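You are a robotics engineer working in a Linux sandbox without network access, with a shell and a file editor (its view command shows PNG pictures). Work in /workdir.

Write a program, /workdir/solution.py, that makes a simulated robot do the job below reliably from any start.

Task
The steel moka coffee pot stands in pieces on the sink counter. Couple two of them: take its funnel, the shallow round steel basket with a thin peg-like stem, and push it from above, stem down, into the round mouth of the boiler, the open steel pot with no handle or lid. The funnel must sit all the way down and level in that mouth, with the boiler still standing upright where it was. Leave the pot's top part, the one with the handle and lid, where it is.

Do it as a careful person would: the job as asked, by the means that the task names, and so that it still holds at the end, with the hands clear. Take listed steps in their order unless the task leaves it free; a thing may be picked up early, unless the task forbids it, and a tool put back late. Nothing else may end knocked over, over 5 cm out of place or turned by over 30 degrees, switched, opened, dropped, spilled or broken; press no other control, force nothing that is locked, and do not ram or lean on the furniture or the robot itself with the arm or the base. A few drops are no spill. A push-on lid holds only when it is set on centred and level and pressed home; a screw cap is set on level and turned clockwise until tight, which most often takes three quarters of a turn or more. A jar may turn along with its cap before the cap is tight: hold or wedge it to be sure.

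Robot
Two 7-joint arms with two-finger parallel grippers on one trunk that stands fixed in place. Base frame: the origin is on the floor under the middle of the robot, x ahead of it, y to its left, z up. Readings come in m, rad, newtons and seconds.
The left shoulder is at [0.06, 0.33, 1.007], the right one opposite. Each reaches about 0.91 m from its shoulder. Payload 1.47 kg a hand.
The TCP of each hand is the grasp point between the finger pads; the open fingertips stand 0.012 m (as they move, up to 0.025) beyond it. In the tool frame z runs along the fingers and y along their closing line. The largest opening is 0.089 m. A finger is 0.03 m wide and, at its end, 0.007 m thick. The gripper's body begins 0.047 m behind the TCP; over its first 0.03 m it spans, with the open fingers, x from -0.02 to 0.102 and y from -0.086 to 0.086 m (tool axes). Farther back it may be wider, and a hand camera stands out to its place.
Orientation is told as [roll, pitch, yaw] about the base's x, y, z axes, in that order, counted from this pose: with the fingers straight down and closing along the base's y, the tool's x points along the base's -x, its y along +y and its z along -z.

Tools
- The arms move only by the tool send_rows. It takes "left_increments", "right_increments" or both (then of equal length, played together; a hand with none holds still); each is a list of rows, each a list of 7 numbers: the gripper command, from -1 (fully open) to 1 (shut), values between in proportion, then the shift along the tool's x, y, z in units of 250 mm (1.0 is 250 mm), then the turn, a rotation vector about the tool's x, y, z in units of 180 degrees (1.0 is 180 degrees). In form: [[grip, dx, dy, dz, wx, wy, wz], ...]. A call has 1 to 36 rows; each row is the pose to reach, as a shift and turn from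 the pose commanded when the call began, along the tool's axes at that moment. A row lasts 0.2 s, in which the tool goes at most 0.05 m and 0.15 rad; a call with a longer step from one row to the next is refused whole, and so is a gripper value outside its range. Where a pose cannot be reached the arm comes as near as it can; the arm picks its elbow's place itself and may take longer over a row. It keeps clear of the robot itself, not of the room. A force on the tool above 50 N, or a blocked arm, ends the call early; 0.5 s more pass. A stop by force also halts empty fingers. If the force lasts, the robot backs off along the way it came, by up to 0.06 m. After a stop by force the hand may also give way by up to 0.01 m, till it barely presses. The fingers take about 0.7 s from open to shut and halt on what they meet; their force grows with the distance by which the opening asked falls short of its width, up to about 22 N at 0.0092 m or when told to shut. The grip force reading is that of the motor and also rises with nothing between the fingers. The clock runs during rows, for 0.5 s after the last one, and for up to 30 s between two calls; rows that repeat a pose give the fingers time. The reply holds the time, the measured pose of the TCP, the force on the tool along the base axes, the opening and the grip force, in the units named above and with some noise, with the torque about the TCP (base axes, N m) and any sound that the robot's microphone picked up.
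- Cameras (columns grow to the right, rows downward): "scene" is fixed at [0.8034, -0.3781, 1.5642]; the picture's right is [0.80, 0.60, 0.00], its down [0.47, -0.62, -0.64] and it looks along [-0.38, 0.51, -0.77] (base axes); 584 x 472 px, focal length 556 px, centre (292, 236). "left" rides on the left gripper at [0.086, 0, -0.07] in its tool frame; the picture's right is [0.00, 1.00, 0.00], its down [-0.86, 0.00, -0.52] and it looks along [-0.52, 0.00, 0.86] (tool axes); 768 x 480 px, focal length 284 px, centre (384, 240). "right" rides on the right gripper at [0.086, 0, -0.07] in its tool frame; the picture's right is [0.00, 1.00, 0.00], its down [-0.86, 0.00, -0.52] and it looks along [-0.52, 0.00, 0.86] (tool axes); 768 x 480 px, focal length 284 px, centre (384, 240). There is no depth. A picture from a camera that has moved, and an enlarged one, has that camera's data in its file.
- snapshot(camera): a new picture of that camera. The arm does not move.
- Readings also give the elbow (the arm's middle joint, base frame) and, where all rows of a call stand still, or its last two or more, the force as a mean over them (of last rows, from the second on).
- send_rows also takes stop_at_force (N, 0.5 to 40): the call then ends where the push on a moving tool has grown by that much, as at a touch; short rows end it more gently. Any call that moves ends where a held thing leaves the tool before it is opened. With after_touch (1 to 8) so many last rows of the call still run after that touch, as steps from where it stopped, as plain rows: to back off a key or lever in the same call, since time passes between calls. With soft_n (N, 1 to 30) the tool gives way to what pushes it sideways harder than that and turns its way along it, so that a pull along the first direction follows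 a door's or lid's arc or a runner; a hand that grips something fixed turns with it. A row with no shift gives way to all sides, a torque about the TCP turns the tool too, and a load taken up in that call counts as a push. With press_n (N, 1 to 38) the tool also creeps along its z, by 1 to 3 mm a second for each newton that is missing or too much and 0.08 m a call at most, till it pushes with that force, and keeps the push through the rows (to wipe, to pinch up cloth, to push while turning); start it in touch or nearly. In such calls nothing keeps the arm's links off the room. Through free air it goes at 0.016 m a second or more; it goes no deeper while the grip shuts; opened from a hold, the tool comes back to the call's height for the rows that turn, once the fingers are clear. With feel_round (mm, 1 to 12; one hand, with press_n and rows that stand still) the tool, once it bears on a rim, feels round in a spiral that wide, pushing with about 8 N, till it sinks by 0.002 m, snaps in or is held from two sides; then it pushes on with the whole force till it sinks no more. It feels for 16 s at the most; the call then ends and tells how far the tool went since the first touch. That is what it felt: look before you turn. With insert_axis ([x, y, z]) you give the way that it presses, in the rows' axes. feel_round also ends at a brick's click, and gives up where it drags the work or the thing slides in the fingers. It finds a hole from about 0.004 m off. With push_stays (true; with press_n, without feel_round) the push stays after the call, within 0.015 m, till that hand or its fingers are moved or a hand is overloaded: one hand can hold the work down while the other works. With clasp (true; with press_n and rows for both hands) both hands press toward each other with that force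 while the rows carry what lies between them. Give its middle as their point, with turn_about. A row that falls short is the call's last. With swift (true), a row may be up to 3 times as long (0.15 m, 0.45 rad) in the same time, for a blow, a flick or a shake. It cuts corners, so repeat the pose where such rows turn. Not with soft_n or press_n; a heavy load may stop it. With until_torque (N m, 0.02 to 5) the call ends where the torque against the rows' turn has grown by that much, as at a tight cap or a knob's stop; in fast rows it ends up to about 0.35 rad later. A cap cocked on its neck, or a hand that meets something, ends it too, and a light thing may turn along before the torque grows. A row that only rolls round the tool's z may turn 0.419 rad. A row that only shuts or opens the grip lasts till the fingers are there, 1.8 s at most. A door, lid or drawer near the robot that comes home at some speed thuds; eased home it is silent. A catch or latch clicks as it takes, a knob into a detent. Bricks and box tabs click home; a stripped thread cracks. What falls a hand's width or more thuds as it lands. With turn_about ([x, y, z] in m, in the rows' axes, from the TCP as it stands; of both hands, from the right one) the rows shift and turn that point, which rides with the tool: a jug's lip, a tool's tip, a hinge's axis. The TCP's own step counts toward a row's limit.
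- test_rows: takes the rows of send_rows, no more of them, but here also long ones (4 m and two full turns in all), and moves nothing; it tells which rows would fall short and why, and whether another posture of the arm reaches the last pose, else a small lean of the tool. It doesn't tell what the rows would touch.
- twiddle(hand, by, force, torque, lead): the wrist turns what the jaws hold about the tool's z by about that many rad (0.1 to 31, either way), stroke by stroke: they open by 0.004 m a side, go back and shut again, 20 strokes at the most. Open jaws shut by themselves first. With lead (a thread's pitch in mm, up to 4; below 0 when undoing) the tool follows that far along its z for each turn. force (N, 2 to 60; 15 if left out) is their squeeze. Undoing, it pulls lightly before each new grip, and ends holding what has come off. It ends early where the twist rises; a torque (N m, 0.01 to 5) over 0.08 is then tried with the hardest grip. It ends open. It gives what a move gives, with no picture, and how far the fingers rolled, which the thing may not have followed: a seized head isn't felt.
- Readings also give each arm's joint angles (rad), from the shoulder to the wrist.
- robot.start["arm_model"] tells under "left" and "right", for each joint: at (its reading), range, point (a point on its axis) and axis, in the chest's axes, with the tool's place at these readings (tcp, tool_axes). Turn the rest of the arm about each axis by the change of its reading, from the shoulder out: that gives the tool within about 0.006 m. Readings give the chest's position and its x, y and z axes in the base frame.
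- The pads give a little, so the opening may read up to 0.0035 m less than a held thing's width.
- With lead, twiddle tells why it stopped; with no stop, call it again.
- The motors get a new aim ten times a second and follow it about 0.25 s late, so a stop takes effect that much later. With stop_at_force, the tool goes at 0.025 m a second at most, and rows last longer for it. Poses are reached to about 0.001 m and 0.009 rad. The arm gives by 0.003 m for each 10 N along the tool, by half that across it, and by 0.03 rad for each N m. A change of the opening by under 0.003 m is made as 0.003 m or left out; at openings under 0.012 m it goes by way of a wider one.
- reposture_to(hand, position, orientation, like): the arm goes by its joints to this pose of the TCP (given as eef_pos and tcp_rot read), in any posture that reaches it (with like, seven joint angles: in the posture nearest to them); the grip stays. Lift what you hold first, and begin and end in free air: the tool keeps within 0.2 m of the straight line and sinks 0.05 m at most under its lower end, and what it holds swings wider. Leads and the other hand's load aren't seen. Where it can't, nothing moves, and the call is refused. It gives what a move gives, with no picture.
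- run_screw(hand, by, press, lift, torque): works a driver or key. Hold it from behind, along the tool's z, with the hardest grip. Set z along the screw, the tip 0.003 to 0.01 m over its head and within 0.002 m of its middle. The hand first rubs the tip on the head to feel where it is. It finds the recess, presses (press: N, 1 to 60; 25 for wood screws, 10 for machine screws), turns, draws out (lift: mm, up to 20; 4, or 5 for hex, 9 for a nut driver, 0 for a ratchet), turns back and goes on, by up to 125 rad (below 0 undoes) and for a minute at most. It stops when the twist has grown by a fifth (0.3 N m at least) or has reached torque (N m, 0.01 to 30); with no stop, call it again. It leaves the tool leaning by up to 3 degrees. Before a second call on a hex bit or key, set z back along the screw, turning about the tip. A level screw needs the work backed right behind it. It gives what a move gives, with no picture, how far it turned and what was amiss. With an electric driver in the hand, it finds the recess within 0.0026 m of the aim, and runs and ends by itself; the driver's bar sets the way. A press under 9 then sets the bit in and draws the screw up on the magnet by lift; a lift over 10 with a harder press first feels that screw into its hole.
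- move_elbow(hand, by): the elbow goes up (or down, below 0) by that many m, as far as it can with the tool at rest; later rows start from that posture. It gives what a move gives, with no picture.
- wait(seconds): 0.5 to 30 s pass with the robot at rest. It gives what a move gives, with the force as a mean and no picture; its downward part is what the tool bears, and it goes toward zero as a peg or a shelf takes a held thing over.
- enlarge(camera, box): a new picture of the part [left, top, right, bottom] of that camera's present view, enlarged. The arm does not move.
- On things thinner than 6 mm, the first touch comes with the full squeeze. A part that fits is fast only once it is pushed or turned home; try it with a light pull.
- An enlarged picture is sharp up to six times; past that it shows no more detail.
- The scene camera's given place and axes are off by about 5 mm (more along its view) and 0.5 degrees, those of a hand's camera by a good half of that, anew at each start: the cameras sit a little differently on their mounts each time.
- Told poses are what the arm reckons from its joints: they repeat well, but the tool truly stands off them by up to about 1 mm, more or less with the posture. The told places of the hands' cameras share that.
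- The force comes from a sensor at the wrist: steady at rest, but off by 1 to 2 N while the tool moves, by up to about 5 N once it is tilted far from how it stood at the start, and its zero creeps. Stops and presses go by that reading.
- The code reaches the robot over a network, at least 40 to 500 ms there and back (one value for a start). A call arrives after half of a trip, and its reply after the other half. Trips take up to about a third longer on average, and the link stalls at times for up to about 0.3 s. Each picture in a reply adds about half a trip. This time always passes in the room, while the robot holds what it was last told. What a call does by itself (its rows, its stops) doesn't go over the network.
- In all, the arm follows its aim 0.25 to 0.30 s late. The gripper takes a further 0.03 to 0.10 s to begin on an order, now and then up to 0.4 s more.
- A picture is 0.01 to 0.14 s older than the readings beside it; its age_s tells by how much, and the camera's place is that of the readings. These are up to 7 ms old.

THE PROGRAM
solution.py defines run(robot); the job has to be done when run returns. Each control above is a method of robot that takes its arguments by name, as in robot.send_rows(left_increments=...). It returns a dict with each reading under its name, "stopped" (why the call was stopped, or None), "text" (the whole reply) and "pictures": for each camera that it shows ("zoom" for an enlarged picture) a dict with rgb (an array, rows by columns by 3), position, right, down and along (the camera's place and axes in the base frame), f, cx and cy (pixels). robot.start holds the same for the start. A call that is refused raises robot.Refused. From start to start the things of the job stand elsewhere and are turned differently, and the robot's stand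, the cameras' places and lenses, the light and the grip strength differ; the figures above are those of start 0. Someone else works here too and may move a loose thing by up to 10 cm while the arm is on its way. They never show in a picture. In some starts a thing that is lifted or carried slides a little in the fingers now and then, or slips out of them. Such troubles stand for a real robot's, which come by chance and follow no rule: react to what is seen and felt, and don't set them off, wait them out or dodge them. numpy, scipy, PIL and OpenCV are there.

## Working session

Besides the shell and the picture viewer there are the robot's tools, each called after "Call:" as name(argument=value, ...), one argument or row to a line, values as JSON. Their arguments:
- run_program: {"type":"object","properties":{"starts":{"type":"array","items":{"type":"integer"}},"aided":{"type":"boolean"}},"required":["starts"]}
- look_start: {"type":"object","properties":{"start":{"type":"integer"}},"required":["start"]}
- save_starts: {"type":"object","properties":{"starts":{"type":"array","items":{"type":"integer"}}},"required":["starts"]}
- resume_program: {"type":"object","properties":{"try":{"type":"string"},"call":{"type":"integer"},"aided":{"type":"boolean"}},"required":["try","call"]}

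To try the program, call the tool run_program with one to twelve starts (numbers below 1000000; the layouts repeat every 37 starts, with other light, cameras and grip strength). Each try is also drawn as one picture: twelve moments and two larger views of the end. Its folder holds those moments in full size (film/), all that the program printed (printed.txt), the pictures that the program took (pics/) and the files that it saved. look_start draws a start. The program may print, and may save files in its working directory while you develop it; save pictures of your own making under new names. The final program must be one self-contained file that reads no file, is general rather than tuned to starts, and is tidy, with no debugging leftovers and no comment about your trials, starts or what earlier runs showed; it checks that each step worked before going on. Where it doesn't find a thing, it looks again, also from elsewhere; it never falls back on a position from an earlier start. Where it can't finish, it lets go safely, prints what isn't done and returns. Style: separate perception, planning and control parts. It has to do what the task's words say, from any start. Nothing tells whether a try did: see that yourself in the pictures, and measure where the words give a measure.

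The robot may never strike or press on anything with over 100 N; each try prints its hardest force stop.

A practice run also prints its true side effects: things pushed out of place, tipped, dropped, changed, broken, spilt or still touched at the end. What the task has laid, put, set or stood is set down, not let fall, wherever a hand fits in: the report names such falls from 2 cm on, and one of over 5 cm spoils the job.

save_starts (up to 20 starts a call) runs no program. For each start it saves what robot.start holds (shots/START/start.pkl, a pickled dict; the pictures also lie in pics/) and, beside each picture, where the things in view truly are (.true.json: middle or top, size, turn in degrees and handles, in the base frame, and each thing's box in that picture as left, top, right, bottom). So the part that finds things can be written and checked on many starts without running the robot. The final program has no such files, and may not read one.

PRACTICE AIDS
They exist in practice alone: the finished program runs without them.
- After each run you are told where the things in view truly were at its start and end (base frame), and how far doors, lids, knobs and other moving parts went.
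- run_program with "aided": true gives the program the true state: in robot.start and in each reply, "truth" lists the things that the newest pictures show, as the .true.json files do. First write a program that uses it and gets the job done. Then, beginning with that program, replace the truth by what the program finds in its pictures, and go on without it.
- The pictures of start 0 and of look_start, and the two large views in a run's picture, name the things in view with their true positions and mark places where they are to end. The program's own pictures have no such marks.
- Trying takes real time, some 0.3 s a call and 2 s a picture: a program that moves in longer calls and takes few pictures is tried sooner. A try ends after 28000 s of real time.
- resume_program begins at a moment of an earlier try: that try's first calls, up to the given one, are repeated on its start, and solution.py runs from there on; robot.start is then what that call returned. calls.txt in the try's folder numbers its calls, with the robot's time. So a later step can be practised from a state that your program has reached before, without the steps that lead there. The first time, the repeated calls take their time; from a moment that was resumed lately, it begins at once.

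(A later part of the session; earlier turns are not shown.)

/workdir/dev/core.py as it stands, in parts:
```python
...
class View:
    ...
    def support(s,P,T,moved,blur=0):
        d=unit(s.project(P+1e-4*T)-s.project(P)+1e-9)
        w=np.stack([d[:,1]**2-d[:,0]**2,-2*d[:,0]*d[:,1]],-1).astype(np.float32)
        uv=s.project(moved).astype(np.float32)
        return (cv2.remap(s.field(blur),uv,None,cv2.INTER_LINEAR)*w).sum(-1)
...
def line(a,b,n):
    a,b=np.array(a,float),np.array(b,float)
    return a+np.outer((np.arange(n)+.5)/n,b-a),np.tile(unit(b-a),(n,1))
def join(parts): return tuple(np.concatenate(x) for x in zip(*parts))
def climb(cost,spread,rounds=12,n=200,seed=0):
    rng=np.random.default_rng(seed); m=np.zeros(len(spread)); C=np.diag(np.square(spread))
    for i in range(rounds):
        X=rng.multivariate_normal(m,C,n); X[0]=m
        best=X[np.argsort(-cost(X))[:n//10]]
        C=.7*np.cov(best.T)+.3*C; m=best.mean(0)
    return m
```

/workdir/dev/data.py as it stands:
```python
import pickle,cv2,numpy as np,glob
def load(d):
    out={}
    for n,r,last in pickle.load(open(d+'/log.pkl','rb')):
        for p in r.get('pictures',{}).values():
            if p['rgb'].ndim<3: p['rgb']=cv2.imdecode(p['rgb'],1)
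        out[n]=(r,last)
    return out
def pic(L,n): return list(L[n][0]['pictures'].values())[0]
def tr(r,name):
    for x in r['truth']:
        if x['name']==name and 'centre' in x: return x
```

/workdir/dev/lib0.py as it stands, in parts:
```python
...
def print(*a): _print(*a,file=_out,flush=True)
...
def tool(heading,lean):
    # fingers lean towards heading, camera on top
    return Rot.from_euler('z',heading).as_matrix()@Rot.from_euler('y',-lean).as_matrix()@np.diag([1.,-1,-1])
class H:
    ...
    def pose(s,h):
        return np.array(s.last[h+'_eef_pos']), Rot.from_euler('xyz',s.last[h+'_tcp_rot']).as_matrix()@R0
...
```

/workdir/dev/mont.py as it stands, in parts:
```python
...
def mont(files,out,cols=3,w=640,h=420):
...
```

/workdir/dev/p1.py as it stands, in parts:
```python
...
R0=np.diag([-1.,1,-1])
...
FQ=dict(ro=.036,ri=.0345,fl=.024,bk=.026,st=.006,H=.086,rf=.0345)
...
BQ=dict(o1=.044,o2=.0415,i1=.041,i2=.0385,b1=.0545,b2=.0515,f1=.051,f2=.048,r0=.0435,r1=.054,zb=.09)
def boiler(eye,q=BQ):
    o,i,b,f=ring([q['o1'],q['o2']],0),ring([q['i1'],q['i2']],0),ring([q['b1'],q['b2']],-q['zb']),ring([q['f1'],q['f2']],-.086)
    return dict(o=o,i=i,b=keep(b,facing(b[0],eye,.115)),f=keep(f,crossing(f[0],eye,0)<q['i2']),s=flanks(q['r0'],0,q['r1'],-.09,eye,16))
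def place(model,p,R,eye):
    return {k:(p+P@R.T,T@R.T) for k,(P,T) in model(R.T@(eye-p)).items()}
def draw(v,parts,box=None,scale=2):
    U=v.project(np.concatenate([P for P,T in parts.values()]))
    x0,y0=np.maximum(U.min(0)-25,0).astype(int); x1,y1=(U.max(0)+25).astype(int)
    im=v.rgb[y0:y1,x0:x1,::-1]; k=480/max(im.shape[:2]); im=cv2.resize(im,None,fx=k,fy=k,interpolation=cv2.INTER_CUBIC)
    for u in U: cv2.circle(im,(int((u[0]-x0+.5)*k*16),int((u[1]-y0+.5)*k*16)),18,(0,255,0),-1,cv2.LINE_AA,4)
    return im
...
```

View /workdir/out/a.jpg

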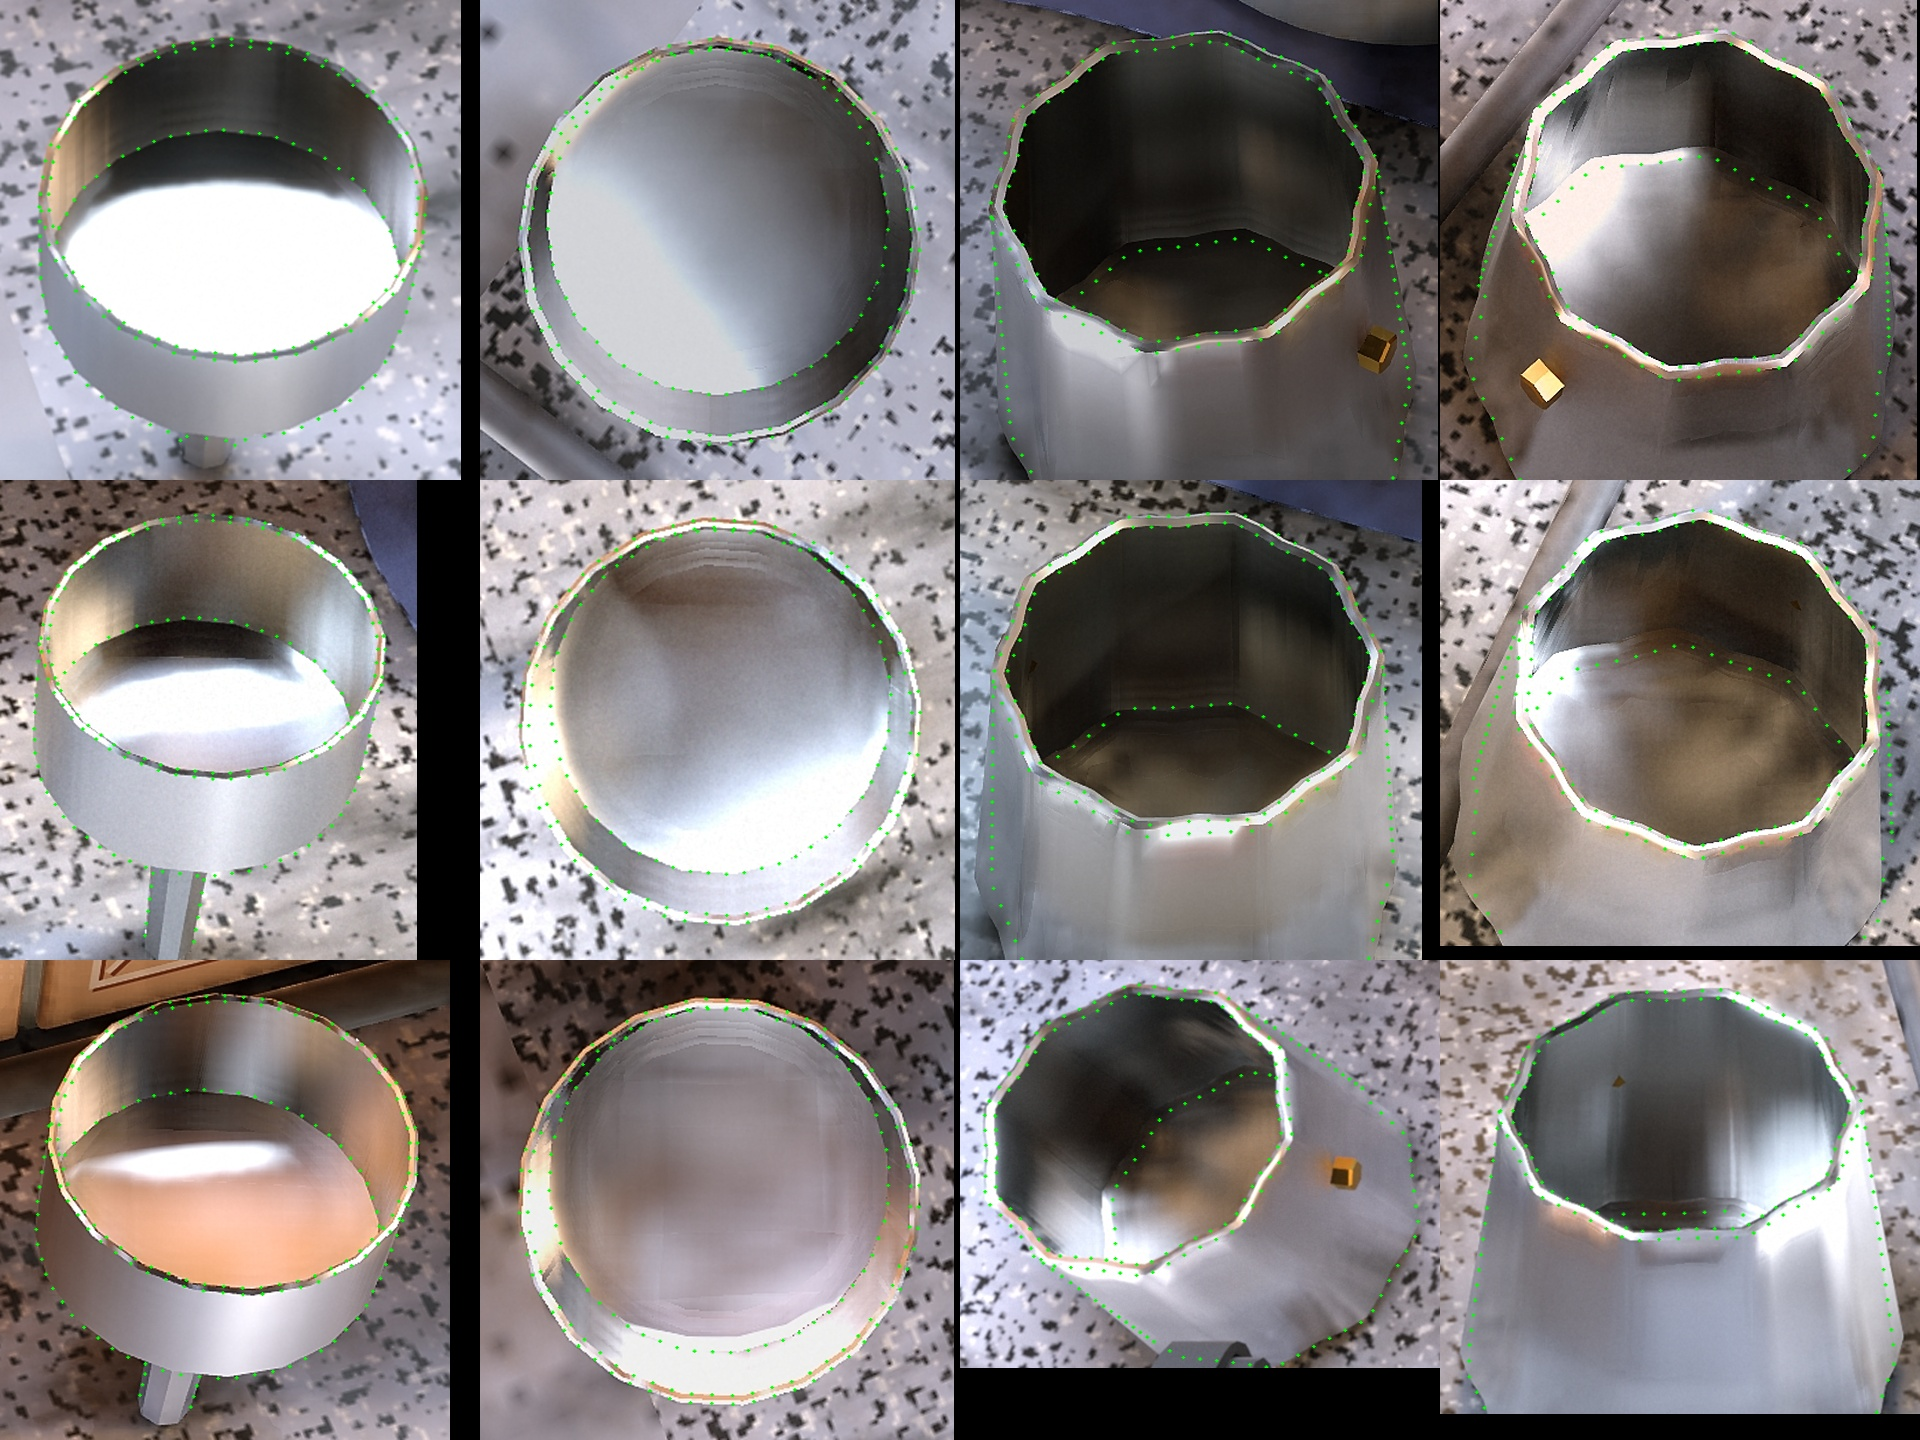

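```bash
cd /workdir; cat > dev/p2.py <<'E'
import sys; sys.path.insert(0,'dev')
from p1 import *
def fingers():
    xf,xb,zt,zb,yo,yg,zs,xt=.0141,-.0144,.0102,-.0267,.0516,.0467,-.028,.0156; y=.0444; out=[]
    for s in (-1,1):
        out+=[line([xf-.003,s*y,zt],[xb+.003,s*y,zt],14),line([xb,s*y,zt-.003],[xb,s*y,zb+.003],22),line([xt,s*yo,zt-.003],[xt,s*yo,zs+.003],22),
              line([xt,s*yg,zt-.003],[xt,s*yg,zs+.003],14),line([xt,s*(yg+.001),zs],[xt,s*(yo-.0005),zs],8)]
    return join(out)
def toolpose(r,a): return np.array(r[a+'_eef_pos']),Rot.from_euler('xyz',r[a+'_tcp_rot']).as_matrix()@R0
def calib(s,a):
    p,R=toolpose(s,a); v=View(s['pictures'][a]); P,T=fingers(); P=p+P@R.T; T=T@R.T
    g=np.arange(-.009,.0091,.001); G=np.stack(np.meshgrid(g,g,g),-1).reshape(-1,3)
    d=G[v.support(P,T,P+G[:,None],1.5).mean(1).argmax()]
    d=d+climb(lambda X:v.support(P,T,P+d+X[:,None]).mean(1),[.0007]*3)
    return -v.axes@d
def views(d):
    L=load(d); off={a:calib(L['start'][0],a) for a in ['left','right']}; out={}; tru={}
    for n,(r,last) in L.items():
        if n=='start': continue
        p=pic(L,n); cam='scene'
        for a in off:
            if np.linalg.norm(np.array(p['position'])-last[a+'_eef_pos'])<.115: cam=a
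        ax=np.array([p['right'],p['down'],p['along']])
        if 'truth' in r: 
            for nm in ['moka funnel','moka pot']:
                if tr(r,nm): tru[nm]=tr(r,nm)
        out[n]=(View(p,0 if cam=='scene' else off[cam]@ax),cam,dict(tru),last)
    return out
RUNS=[f'runs/009_start{s}' for s in [0,6,8,11,14,15,16,21,22,33]]+['runs/008_start30','runs/008_start34']
if __name__=='__main__':
  D=[views(d) for d in RUNS]
  for nm,model,Q,names,top,y0 in [('moka funnel',funnel,FQ,['survey_leftF','survey_rightF','lookFF','lookF','preF','atF'],.043,0),('moka pot',boiler,BQ,['survey_leftB','survey_rightB','lookBB'],.045,18)]:
    S=[]
    for V in D:
        for n in names:
            if n in V and nm in V[n][2] and V[n][2][nm]['tilt']==0:
                t=V[n][2][nm]; S.append([V[n][0],np.array(t['centre'])+[0,0,top],Rot.from_euler('z',t['yaw']+y0,degrees=True).as_matrix(),n,np.zeros(3)])
    for it in range(3):
        for s in S:
            v,p,R=s[:3]; P,T=join(place(model,p,R,v.eye).values())
            for blur,sp in [(4,.003),(1.5,.001),(0,.0005)][2*(it>0):]:
                s[4]=s[4]+climb(lambda X:v.support(P,T,P+s[4]+X[:,None],blur).mean(1),[sp]*3,rounds=8)
        E=np.array([s[4] for s in S])*1e3
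        for n in names:
            e=E[[s[3]==n for s in S]]; print(n,len(e),np.median(e,0).round(1),e.std(0).round(1),abs(e).max(0).round(1))
        for k in Q:
            if k in('H',): continue
            c=[]; q0=Q[k]
            for e in np.arange(-.0025,.00251,.00025):
                Q[k]=q0+e; sc=0
                for v,p,R,n,d in S[::1]:
                    P,T=join(place(model,p+d,R,v.eye).values()); sc+=v.support(P,T,P[None]).sum()
                c.append((sc,e))
            Q[k]=round(q0+max(c)[1],5)
        print(Q)
    acc={}
    for v,p,R,n,d in S:
        for k,(P,T) in place(model,p+d,R,v.eye).items():
            if len(P): acc.setdefault(k,[]).append(v.support(P,T,P[None]).mean())
    print({k:np.round(np.mean(x),2) for k,x in acc.items()})
E
time python dev/p2.py
```

```text
survey_leftF 12 [ 0.6 -0.3 -1.6] [1.2 1.4 1.7] [2.3 2.6 5.3]
survey_rightF 12 [-0.1  0.5 -0.4] [2.2 0.7 1.6] [6.6 1.9 3.7]
lookFF 12 [-0.6  0.2  0.3] [0.8 0.4 0.6] [1.8 0.7 1.1]
lookF 12 [-0.5  0.4  0.1] [1.4 0.6 3. ] [ 4.7  1.4 10.3]
preF 12 [-0.5  0.1  0.1] [0.7 0.2 0.7] [1.7 0.5 1.3]
atF 12 [-0.4  0.2  0.1] [0.6 0.3 0.7] [1.8 0.7 1.8]
{'ro': np.float64(0.036), 'ri': np.float64(0.0345), 'fl': np.float64(0.02475), 'bk': np.float64(0.02525), 'st': np.float64(0.00625), 'H': 0.086, 'rf': np.float64(0.0345)}
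survey_leftF 12 [ 0.3 -0.1 -0.8] [1.2 1.3 1.6] [2.6 2.8 4.4]
survey_rightF 12 [-0.3  0.2 -0. ] [2.  0.8 1.8] [5.4 1.8 4.6]
lookFF 12 [-0.6  0.2  0.5] [0.8 0.4 0.6] [1.8 0.7 1. ]
lookF 12 [-0.6  0.4  0.4] [1.4 0.6 3. ] [4.5 1.3 9.7]
preF 12 [-0.5  0.1  0.3] [0.7 0.2 0.7] [1.7 0.5 1.5]
atF 12 [-0.5  0.2  0.4] [0.6 0.3 0.6] [1.9 0.8 1.2]
{'ro': np.float64(0.036), 'ri': np.float64(0.0345), 'fl': np.float64(0.02475), 'bk': np.float64(0.025), 'st': np.float64(0.00625), 'H': 0.086, 'rf': np.float64(0.0345)}
survey_leftF 12 [ 0.  -0.  -0.6] [1.2 1.3 1.5] [2.8 2.9 3.8]
survey_rightF 12 [-0.6 -0.2  0.4] [1.8 0.9 1.9] [4.4 1.5 5.5]
lookFF 12 [-0.6  0.2  0.5] [0.8 0.4 0.6] [1.8 0.7 1. ]
lookF 12 [-0.6  0.4  0.4] [1.4 0.6 3. ] [4.5 1.3 9.8]
preF 12 [-0.5  0.1  0.3] [0.7 0.2 0.7] [1.7 0.5 1.5]
atF 12 [-0.5  0.2  0.4] [0.6 0.3 0.6] [1.9 0.8 1.2]
{'ro': np.float64(0.036), 'ri': np.float64(0.0345), 'fl': np.float64(0.02475), 'bk': np.float64(0.025), 'st': np.float64(0.00625), 'H': 0.086, 'rf': np.float64(0.0345)}
{'o': np.float32(0.91), 'i': np.float32(0.92), 'f': np.float32(0.96), 'b': np.float32(1.01), 's': np.float32(0.75), 'st': np.float32(0.56)}
survey_leftB 11 [-2.3  4.3  2.7] [1.4 1.6 1.8] [3.6 8.1 7.5]
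survey_rightB 11 [-2.5 -0.8  4.3] [1.5 0.9 1.8] [4.4 2.2 9.8]
lookBB 10 [0.4 1.3 3.4] [1.3 1.6 2.8] [3.3 4.  5.6]
{'o1': np.float64(0.044), 'o2': np.float64(0.0415), 'i1': np.float64(0.041), 'i2': np.float64(0.0385), 'b1': np.float64(0.05425), 'b2': np.float64(0.0515), 'f1': np.float64(0.05025), 'f2': np.float64(0.0475), 'r0': np.float64(0.04225), 'r1': np.float64(0.0545), 'zb': np.float64(0.09)}
survey_leftB 11 [-2.6  4.5  3.2] [1.5 1.6 1.7] [4.  7.8 7.6]
survey_rightB 11 [-2.4 -0.8  4.6] [1.4 0.9 1.7] [4.4 2.2 9.3]
lookBB 10 [0.5 1.1 3.4] [1.3 1.6 2.8] [3.4 3.8 5.4]
{'o1': np.float64(0.044), 'o2': np.float64(0.0415), 'i1': np.float64(0.041), 'i2': np.float64(0.0385), 'b1': np.float64(0.054), 'b2': np.float64(0.0515), 'f1': np.float64(0.05025), 'f2': np.float64(0.04725), 'r0': np.float64(0.042), 'r1': np.float64(0.05475), 'zb': np.float64(0.08875)}
survey_leftB 11 [-2.4  4.4  2.9] [1.6 1.7 1.8] [4.1 7.9 7.8]
survey_rightB 11 [-2.6 -0.8  4.5] [1.4 1.1 1.7] [4.5 2.8 9.3]
lookBB 10 [0.5 1.  3.5] [1.4 1.7 2.9] [3.6 4.  5.7]
{'o1': np.float64(0.044), 'o2': np.float64(0.0415), 'i1': np.float64(0.041), 'i2': np.float64(0.0385), 'b1': np.float64(0.05425), 'b2': np.float64(0.05125), 'f1': np.float64(0.05025), 'f2': np.float64(0.04725), 'r0': np.float64(0.042), 'r1': np.float64(0.05475), 'zb': np.float64(0.0885)}
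{'o': np.float32(0.65), 'i': np.float32(0.98), 'b': np.float32(0.1), 's': np.float32(0.28), 'f': np.float32(0.18)}
real	1m12.594s
user	1m11.209s
sys	0m1.363s
```

```bash
cd /workdir; sed -i 's/^BQ=.*/BQ=dict(o1=.0449,o2=.0423,i1=.0418,i2=.0393,b1=.058,b2=.055,f1=.054,f2=.051,r0=.0435,r1=.0565,zb=.09)/; s/^FQ=.*/FQ=dict(ro=.036,ri=.0345,fl=.0247,bk=.025,st=.0063,H=.086,rf=.0345)/' dev/p1.py
sed -i "s/for nm,model,Q,names,top,y0 in \[('moka funnel'.*\.043,0),/for nm,model,Q,names,top,y0 in [/" dev/p2.py
cat >> dev/p2.py <<'E'
    mont([draw(v,place(model,p+d,R,v.eye)) for v,p,R,n,d in S[::3]][:12],'out/a.jpg',4,480,480)
E
time python dev/p2.py | sed 's/np.float..//g'
```

```text
survey_leftB 11 [ 1.6 -3.4 -3.7] [2.3 1.4 1.9] [6.6 6.7 5.6]
survey_rightB 11 [ 1.4  1.7 -2.6] [1.4 1.5 1.9] [3.4 2.8 4.3]
lookBB 10 [-0.3 -1.2 -1.3] [1.  2.  2.8] [2.4 6.8 9.9]
{'o1': (0.0449), 'o2': (0.0423), 'i1': (0.0418), 'i2': (0.0393), 'b1': (0.0565), 'b2': (0.0525), 'f1': (0.05425), 'f2': (0.05125), 'r0': (0.0425), 'r1': (0.0565), 'zb': (0.08875)}
survey_leftB 11 [ 1.6 -3.5 -4. ] [2.3 1.  1.8] [6.6 5.7 5.6]
survey_rightB 11 [ 1.4  1.5 -2.5] [1.4 1.4 1.7] [4.  2.9 4.2]
lookBB 10 [-0.3 -1.  -1.2] [1. 2. 3.] [ 2.3  7.  10.3]
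{'o1': (0.0449), 'o2': (0.0423), 'i1': (0.0418), 'i2': (0.0393), 'b1': (0.05675), 'b2': (0.05275), 'f1': (0.05425), 'f2': (0.05125), 'r0': (0.0425), 'r1': (0.05625), 'zb': (0.08825)}
survey_leftB 11 [ 1.5 -3.3 -3.8] [2.3 0.9 1.8] [6.6 5.1 5.6]
survey_rightB 11 [ 1.4  1.5 -2.3] [1.5 1.5 1.6] [4.2 3.  4.3]
lookBB 10 [-0.3 -1.  -1. ] [1. 2. 3.] [ 2.2  7.1 10.4]
{'o1': (0.0449), 'o2': (0.0423), 'i1': (0.0418), 'i2': (0.0393), 'b1': (0.057), 'b2': (0.053), 'f1': (0.05425), 'f2': (0.05125), 'r0': (0.0425), 'r1': (0.056), 'zb': (0.08775)}
{'o': (0.66), 'i': (0.97), 'b': (0.15), 's': (0.29), 'f': (0.54)}
real	0m32.101s
user	0m31.815s
sys	0m0.535s
```

View /workdir/out/a.jpg

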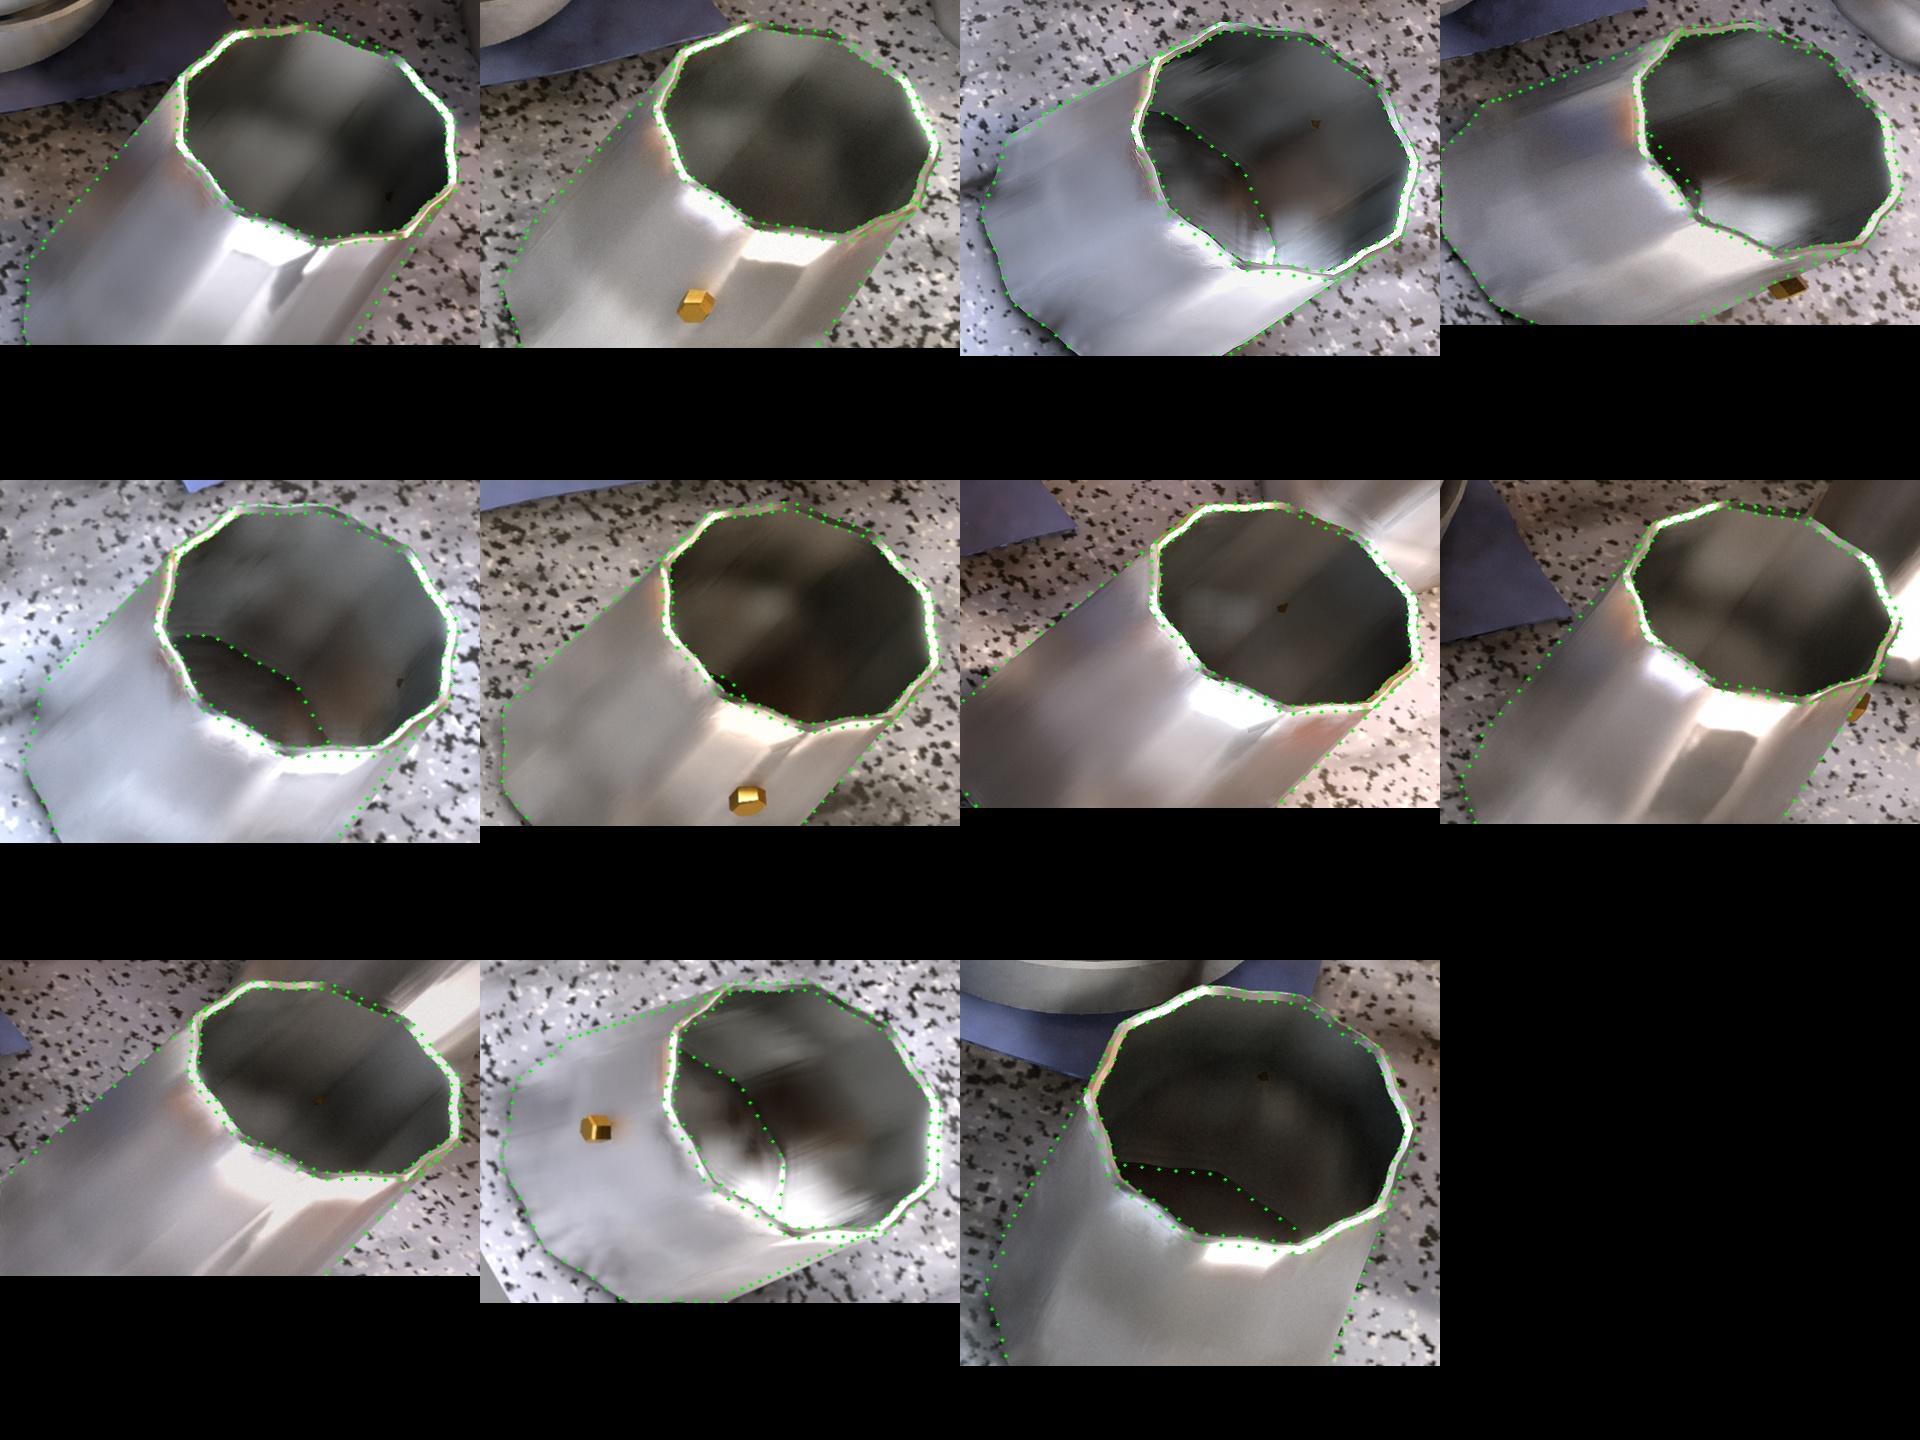

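```bash
cd /workdir
mkdir -p src; cat > src/a_geometry.py <<'E'
"""Couples the funnel of a moka pot into its boiler.

The file has five parts: geometry, perception, planning, control and the job that ties them together.
Lengths are in metres and angles in radians.
"""
from dataclasses import dataclass

import cv2
import numpy as np
from scipy import ndimage
from scipy.spatial.transform import Rotation


# ----------------------------------------------------------------------------------------------------
# Geometry
# ----------------------------------------------------------------------------------------------------

UP = np.array([0.0, 0.0, 1.0])
HANDS = ("left", "right")
SIDE = {"left": 1, "right": -1}
COUNTER_HEIGHT = 0.85

# Both parts have their origin in the middle of the rim, with z pointing out of the mouth.
FUNNEL_RADIUS = 0.036
FUNNEL_BORE = 0.0345
BASKET_HEIGHT = 0.025
BASKET_DEPTH = 0.0247
STEM_RADIUS = 0.0063
FUNNEL_HEIGHT = 0.086
BOILER_HEIGHT = 0.09
BOILER_DEPTH = 0.086


class Failure(Exception):
    """The job cannot go on."""


def unit(vectors):
    return vectors / np.linalg.norm(vectors, axis=-1, keepdims=True)


def turn(axis, angle):
    return Rotation.from_euler(axis, angle).as_matrix()


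def angle_between(a, b):
    return np.arccos(np.clip(unit(a) @ unit(b), -1, 1))


def swing(a, b):
    """The shortest rotation that takes the direction a to b."""
    normal = np.cross(a, b) + 1e-12
    return Rotation.from_rotvec(unit(normal) * angle_between(a, b)).as_matrix()


def flat_distance(a, b):
    return np.linalg.norm((a - b)[:2])


@dataclass
class Pose:
    at: np.ndarray
    axes: np.ndarray

    @property
    def z(self):
        return self.axes[:, 2]

    def __matmul__(self, other):
        return Pose(self.place(other.at), self.axes @ other.axes)

    def place(self, points):
        return self.at + points @ self.axes.T

    def inverse(self):
        return Pose(-self.axes.T @ self.at, self.axes.T)

    def shifted(self, shift):
        return Pose(self.at + shift, self.axes)

    def at_height(self, height):
        return self.shifted((height - self.at[2]) * UP)

    def spun(self, angle):
        return Pose(self.at, self.axes @ turn("z", angle))


def tool_pose(readings, hand):
    axes = Rotation.from_euler("xyz", readings[hand + "_tcp_rot"]).as_matrix() @ np.diag([-1.0, 1.0, -1.0])
    return Pose(np.array(readings[hand + "_eef_pos"], float), axes)
E
cat > src/b_perception.py <<'E'


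# ----------------------------------------------------------------------------------------------------
# Perception: wire models of the parts, matched against the edges in the pictures
# ----------------------------------------------------------------------------------------------------
# A wire is an array of rows [point, tangent]: places on an edge, and the way the edge runs there.

def segment(start, end, count):
    start, end = np.array(start, float), np.array(end, float)
    points = start + np.outer((np.arange(count) + 0.5) / count, end - start)
    return np.stack([points, np.tile(unit(end - start), (count, 1))], axis=1)


def ring(radii, height):
    """A level polygon of twenty corners, which take the given radii in turn."""
    angles = np.linspace(0, 2 * np.pi, 21)
    radii = np.resize(radii, 21)
    corners = np.column_stack([radii * np.cos(angles), radii * np.sin(angles), np.full(21, height)])
    return np.concatenate([segment(a, b, 3) for a, b in zip(corners, corners[1:])])


def flanks(top, bottom, eye, count):
    """The two outlines, seen from the eye, of a cone between two (radius, height) pairs."""
    slope = (bottom[0] - top[0]) / (top[1] - bottom[1])
    cosine = (top[0] - slope * (eye[2] - top[1])) / (np.hypot(eye[0], eye[1]) + 1e-9)
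    if abs(cosine) >= 1:
        return np.zeros((0, 2, 3))
    angles = np.arctan2(eye[1], eye[0]) + np.arccos(cosine) * np.array([-1, 1])
    return np.concatenate([segment(*([r * np.cos(a), r * np.sin(a), z] for r, z in (top, bottom)), count)
                           for a in angles])


def sight_radius(wire, eye, height):
    """How far from the axis the lines of sight to the wire cross the given height."""
    points = wire[:, 0]
    share = (height - points[:, 2:]) / (eye[2] - points[:, 2:] + 1e-9)
    return np.linalg.norm((points + share * (eye - points))[:, :2], axis=1)


def faces_eye(wire, eye):
    points = wire[:, 0, :2]
    return np.sum(points * (eye[:2] - points), axis=1) > 0


class Funnel:
    name = "funnel"
    period = np.pi / 10
    outer, inner = ring(FUNNEL_RADIUS, 0), ring(FUNNEL_BORE, 0)
    floor, bottom = ring(FUNNEL_BORE, -BASKET_DEPTH), ring(FUNNEL_RADIUS, -BASKET_HEIGHT)

    def edges(self, eye):
        above, below = eye[2] > 0, eye[2] < -BASKET_HEIGHT
        stem = flanks((STEM_RADIUS, -BASKET_HEIGHT), (STEM_RADIUS, -FUNNEL_HEIGHT), eye, 14)
        wires = [self.outer[above | faces_eye(self.outer, eye)],
                 self.bottom[below | faces_eye(self.bottom, eye)],
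                 flanks((FUNNEL_RADIUS, 0), (FUNNEL_RADIUS, -BASKET_HEIGHT), eye, 6),
                 stem[below | (sight_radius(stem, eye, -BASKET_HEIGHT) > FUNNEL_RADIUS)]]
        if above:
            wires += [self.inner, self.floor[sight_radius(self.floor, eye, 0) < FUNNEL_BORE]]
        return np.concatenate(wires)


class Boiler:
    name = "boiler"
    period = np.pi / 5
    outer, inner = ring([0.0445, 0.0419], 0), ring([0.0415, 0.039], 0)

    def edges(self, eye):
        return np.concatenate([self.outer, self.inner, flanks((0.0425, 0), (0.0555, -BOILER_HEIGHT), eye, 10)])


class OpenFingers:
    """The fingers in the tool's frame, as the hand's own camera sees them."""

    def edges(self, eye):
        wires = []
        for side in (-1, 1):
            pad, groove, back = side * np.array([0.0444, 0.0467, 0.0516])
            wires += [segment([0.0111, pad, 0.0102], [-0.0114, pad, 0.0102], 14),
                      segment([-0.0144, pad, 0.0072], [-0.0144, pad, -0.0237], 22),
                      segment([0.0156, back, 0.0072], [0.0156, back, -0.025], 22),
                      segment([0.0156, groove, 0.0072], [0.0156, groove, -0.025], 14),
                      segment([0.0156, groove + side * 0.001, -0.028], [0.0156, back - side * 0.0005, -0.028], 8)]
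        return np.concatenate(wires)


FUNNEL, BOILER = Funnel(), Boiler()


class View:
    """One picture with the geometry of its camera."""

    def __init__(self, picture, mount_error):
        u, _, vt = np.linalg.svd(np.array([picture["right"], picture["down"], picture["along"]], float))
        self.axes = u @ vt
        self.eye = np.array(picture["position"], float) + mount_error @ self.axes
        self.focal = picture["f"]
        self.matrix = np.array([[self.focal, 0, picture["cx"] - 0.5],
                                [0, self.focal, picture["cy"] - 0.5], [0, 0, 1]]) @ self.axes
        self.size = np.array(picture["rgb"].shape[1::-1])
        self.fields = {0: self.edge_field(picture["rgb"])}

    @staticmethod
    def edge_field(rgb):
        """The gradient with its angle doubled: light and dark edges count alike, and speckle cancels."""
        smooth = cv2.GaussianBlur(16 * np.sqrt(rgb.astype(np.float32)), (0, 0), 0.7)
        gx, gy = cv2.Sobel(smooth, -1, 1, 0, scale=1 / 8), cv2.Sobel(smooth, -1, 0, 1, scale=1 / 8)
        xx, yy, xy = (gx * gx).mean(axis=2), (gy * gy).mean(axis=2), (gx * gy).mean(axis=2)
        contrast = (xx + yy + cv2.GaussianBlur(xx + yy, (0, 0), 2.5)) / 2 + 4
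        return np.dstack([(xx - yy) / contrast, 2 * xy / contrast])

    def field(self, blur):
        if blur not in self.fields:
            self.fields[blur] = cv2.GaussianBlur(self.fields[0], (0, 0), blur)
        return self.fields[blur]

    def project(self, points):
        rays = (points - self.eye) @ self.matrix.T
        return rays[..., :2] / np.maximum(rays[..., 2:], 1e-3)

    def pixels_per_metre(self, point):
        return self.focal / max((point - self.eye) @ self.axes[2], 1e-3)

    def shows(self, point, margin=0):
        pixel = self.project(point)
        return bool(np.all(pixel > margin) and np.all(pixel < self.size - margin))

    def match(self, model, pose, shifts, turns=None, blur=0):
        """How well the picture's edges run along the model's, for each shift (and small turn) of the pose."""
        points, tangents = (model.edges(pose.inverse().place(self.eye)) @ pose.axes.T).transpose(1, 0, 2)
        run = unit(self.project(pose.at + points + 1e-4 * tangents) - self.project(pose.at + points) + 1e-9)
        wanted = np.column_stack([run[:, 1] ** 2 - run[:, 0] ** 2, -2 * run[:, 0] * run[:, 1]])
        if turns is not None:
            points = points @ Rotation.from_rotvec(turns).as_matrix().transpose(0, 2, 1)
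        offsets = (points @ self.matrix.T).astype(np.float32)
        origins = ((pose.at + shifts - self.eye) @ self.matrix.T).astype(np.float32)
        u, v, depth = (origins[:, None, i] + offsets[..., i] for i in range(3))
        depth = np.maximum(depth, 1e-3)
        found = cv2.remap(self.field(blur), u / depth, v / depth, cv2.INTER_LINEAR)
        return found.reshape(len(shifts), -1) @ wanted.ravel().astype(np.float32) / len(wanted)


def grid(*ranges):
    return np.stack(np.meshgrid(*ranges, indexing="ij"), axis=-1).reshape(-1, len(ranges))


def maximise(score, spread, rounds=8, samples=200):
    """Cross-entropy search round zero for the best argument of a vectorised function."""
    random = np.random.default_rng(0)
    mean, covariance = np.zeros(len(spread)), np.diag(np.square(spread))
    for _ in range(rounds):
        trials = random.multivariate_normal(mean, covariance, samples)
        trials[0] = mean
        best = trials[np.argsort(-score(trials))[:samples // 10]]
        mean, covariance = best.mean(axis=0), 0.7 * np.cov(best.T) + 0.3 * covariance
    return mean


def mount_error(picture, tool):
    """How far a hand's camera sits from its told place, in its own axes, judged by the open fingers."""
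    view, fingers = View(picture, np.zeros(3)), OpenFingers()
    shifts = grid(*[np.linspace(-0.009, 0.009, 19)] * 3)
    seen = tool.shifted(shifts[view.match(fingers, tool, shifts, blur=1.5).argmax()])
    seen = seen.shifted(maximise(lambda trials: view.match(fingers, seen, trials), [0.0007] * 3))
    return view.axes @ (tool.at - seen.at)
E
cat > dev/t1.py <<'E'
import sys,time; sys.path.insert(0,'dev')
exec(open('src/a_geometry.py').read()+open('src/b_perception.py').read())
from data import *; from mont import mont
def views(d):
    L=load(d); s=L['start'][0]; off={a:mount_error(s['pictures'][a],tool_pose(s,a)) for a in HANDS}; off['scene']=np.zeros(3); out={}; tru={}
    for n,(r,last) in L.items():
        if 'truth' in r: 
            for nm in ['moka funnel','moka pot']:
                if tr(r,nm): tru[nm]=tr(r,nm)
        if n=='start': continue
        p=pic(L,n); cam='scene'
        for a in HANDS:
            if np.linalg.norm(np.array(p['position'])-last[a+'_eef_pos'])<.115: cam=a
        v=View(p,off[cam]); v.rgb=p['rgb']
        out[n]=(v,cam,dict(tru),last)
    return out
RUNS=[f'runs/009_start{s}' for s in [0,6,8,11,14,15,16,21,22,33,2,20]]+['runs/008_start30','runs/008_start34','runs/008_start4']
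STEP=.003; TILE=32
def score_map(view,model,rest,xs,ys,blur):
    out=np.zeros((len(xs),len(ys)),np.float32)
    for i in range(0,len(xs),TILE):
        for j in range(0,len(ys),TILE):
            g=grid(xs[i:i+TILE],ys[j:j+TILE],[0.]); m=g.mean(0)
            if view.shows(rest.at+m,-40): out[i:i+TILE,j:j+TILE]=view.match(model,rest.shifted(m),g-m,blur=blur).reshape(len(xs[i:i+TILE]),-1)
    return out
if __name__=='__main__':
  D=[views(d) for d in RUNS]
  xs=np.arange(.25,1.05,STEP); ys=np.arange(-.6,.6,STEP)
  for blur in [1,1.5]:
   for V,d in zip(D,RUNS):
    line=d[-8:]
    for nm,model,h in [('moka funnel',FUNNEL,.936),('moka pot',BOILER,.94)]:
        T=V['survey_scene'][2]
        if nm not in T: continue
        c=np.array(T[nm]['centre']); near=np.hypot(xs[:,None]-c[0],ys-c[1])<.03
        t=time.time(); tot=0; line+=' | '
        for cam in ['left','right','scene']:
            m=np.max([score_map(V['survey_'+cam][0],model,Pose(h*UP,turn('z',y)),xs,ys,blur) for y in (np.arange(3)*model.period/3 if model is BOILER else [0])],0)
            line+=f' {m[near].max():.2f}/{m[~near].max():.2f}'
            tot=tot+ndimage.maximum_filter(m,9 if cam=='scene' else 5)
        line+=f' S {tot[near].max():.2f}/{tot[~near].max():.2f} {time.time()-t:.1f}s'
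    print(line)
E
python dev/t1.py
```

```text
9_start0 |  0.65/0.44 0.66/0.34 0.57/0.31 S 1.89/0.91 0.4s |  0.70/0.39 0.56/0.35 0.60/0.40 S 1.87/0.84 0.7s
9_start6 |  0.55/0.38 0.58/0.35 0.47/0.34 S 1.59/0.98 0.3s |  0.60/0.38 0.61/0.36 0.67/0.37 S 1.87/0.80 0.7s
9_start8 |  0.61/0.36 0.57/0.42 0.60/0.34 S 1.78/1.03 0.4s |  0.71/0.38 0.67/0.39 0.70/0.38 S 2.07/0.85 0.7s
_start11 |  0.63/0.37 0.50/0.42 0.44/0.35 S 1.58/0.96 0.4s |  0.62/0.35 0.61/0.42 0.72/0.46 S 1.95/0.79 0.7s
_start14 |  0.52/0.30 0.51/0.40 0.38/0.30 S 1.41/0.82 0.4s |  0.56/0.35 0.61/0.41 0.55/0.33 S 1.72/0.82 0.8s
_start15 |  0.53/0.40 0.52/0.39 0.50/0.29 S 1.56/0.99 0.4s |  0.64/0.39 0.69/0.39 0.55/0.36 S 1.88/0.81 0.7s
_start16 |  0.60/0.35 0.58/0.40 0.54/0.42 S 1.72/1.00 0.3s |  0.66/0.36 0.67/0.36 0.69/0.41 S 2.01/0.77 0.7s
_start21 |  0.62/0.40 0.56/0.41 0.59/0.33 S 1.77/1.02 0.4s |  0.69/0.44 0.62/0.39 0.63/0.37 S 1.93/0.90 0.7s
_start22 |  0.64/0.39 0.58/0.37 0.40/0.39 S 1.62/0.98 0.4s |  0.65/0.36 0.61/0.39 0.77/0.42 S 2.03/0.92 0.7s
_start33 |  0.52/0.43 0.56/0.41 0.55/0.39 S 1.64/0.96 0.4s |  0.62/0.38 0.67/0.38 0.63/0.44 S 1.92/0.84 0.8s
9_start2 |  0.62/0.40 0.69/0.35 0.62/0.34 S 1.92/0.97 0.4s |  0.67/0.43 0.59/0.38 0.63/0.34 S 1.89/0.90 0.7s
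_start20 |  0.52/0.37 0.58/0.34 0.56/0.33 S 1.66/0.98 0.4s |  0.65/0.39 0.63/0.41 0.63/0.38 S 1.91/0.86 0.7s
_start30 |  0.49/0.37 0.57/0.38 0.48/0.42 S 1.55/0.91 0.4s |  0.65/0.41 0.54/0.38 0.51/0.43 S 1.70/0.79 0.8s
_start34 |  0.57/0.35 0.66/0.35 0.48/0.49 S 1.70/1.17 0.4s |  0.61/0.52 0.68/0.40 0.61/0.40 S 1.91/0.86 0.8s
8_start4 |  0.65/0.41 0.34/0.40 0.51/0.32 S 1.49/0.85 0.4s
9_start0 |  0.54/0.43 0.51/0.32 0.47/0.30 S 1.52/0.84 0.4s |  0.62/0.37 0.50/0.34 0.55/0.36 S 1.67/0.79 0.7s
9_start6 |  0.47/0.37 0.45/0.32 0.38/0.31 S 1.30/0.91 0.4s |  0.55/0.37 0.55/0.34 0.61/0.35 S 1.70/0.75 0.7s
9_start8 |  0.50/0.34 0.45/0.39 0.50/0.32 S 1.45/0.95 0.4s |  0.64/0.37 0.59/0.37 0.63/0.35 S 1.86/0.81 0.7s
_start11 |  0.52/0.34 0.42/0.40 0.37/0.31 S 1.32/0.89 0.4s |  0.56/0.34 0.57/0.39 0.62/0.41 S 1.74/0.71 0.8s
_start14 |  0.46/0.28 0.44/0.39 0.33/0.28 S 1.23/0.78 0.3s |  0.52/0.33 0.56/0.38 0.51/0.31 S 1.59/0.73 0.7s
_start15 |  0.47/0.39 0.44/0.37 0.42/0.28 S 1.34/0.92 0.4s |  0.60/0.38 0.62/0.37 0.50/0.34 S 1.72/0.77 0.7s
_start16 |  0.50/0.34 0.47/0.36 0.45/0.38 S 1.42/0.91 0.3s |  0.59/0.34 0.59/0.33 0.60/0.36 S 1.79/0.72 0.6s
_start21 |  0.49/0.38 0.45/0.37 0.46/0.31 S 1.40/0.95 0.4s |  0.61/0.40 0.58/0.38 0.57/0.33 S 1.76/0.82 0.7s
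_start22 |  0.55/0.36 0.48/0.36 0.30/0.36 S 1.32/0.90 0.4s |  0.57/0.36 0.55/0.37 0.68/0.38 S 1.80/0.85 0.7s
_start33 |  0.42/0.41 0.44/0.37 0.44/0.36 S 1.30/0.89 0.4s |  0.55/0.37 0.60/0.35 0.57/0.38 S 1.72/0.79 0.7s
9_start2 |  0.54/0.39 0.55/0.33 0.51/0.31 S 1.59/0.90 0.4s |  0.62/0.41 0.53/0.35 0.58/0.31 S 1.73/0.82 0.7s
_start20 |  0.43/0.35 0.46/0.33 0.46/0.30 S 1.35/0.89 0.4s |  0.59/0.37 0.57/0.39 0.57/0.35 S 1.73/0.80 0.7s
_start30 |  0.44/0.35 0.46/0.36 0.39/0.41 S 1.30/0.83 0.4s |  0.60/0.38 0.49/0.36 0.44/0.41 S 1.53/0.75 0.7s
_start34 |  0.47/0.33 0.55/0.34 0.37/0.45 S 1.39/1.08 0.4s |  0.55/0.48 0.62/0.38 0.54/0.31 S 1.71/0.80 0.7s
8_start4 |  0.53/0.39 0.27/0.36 0.41/0.29 S 1.20/0.77 0.4s
```

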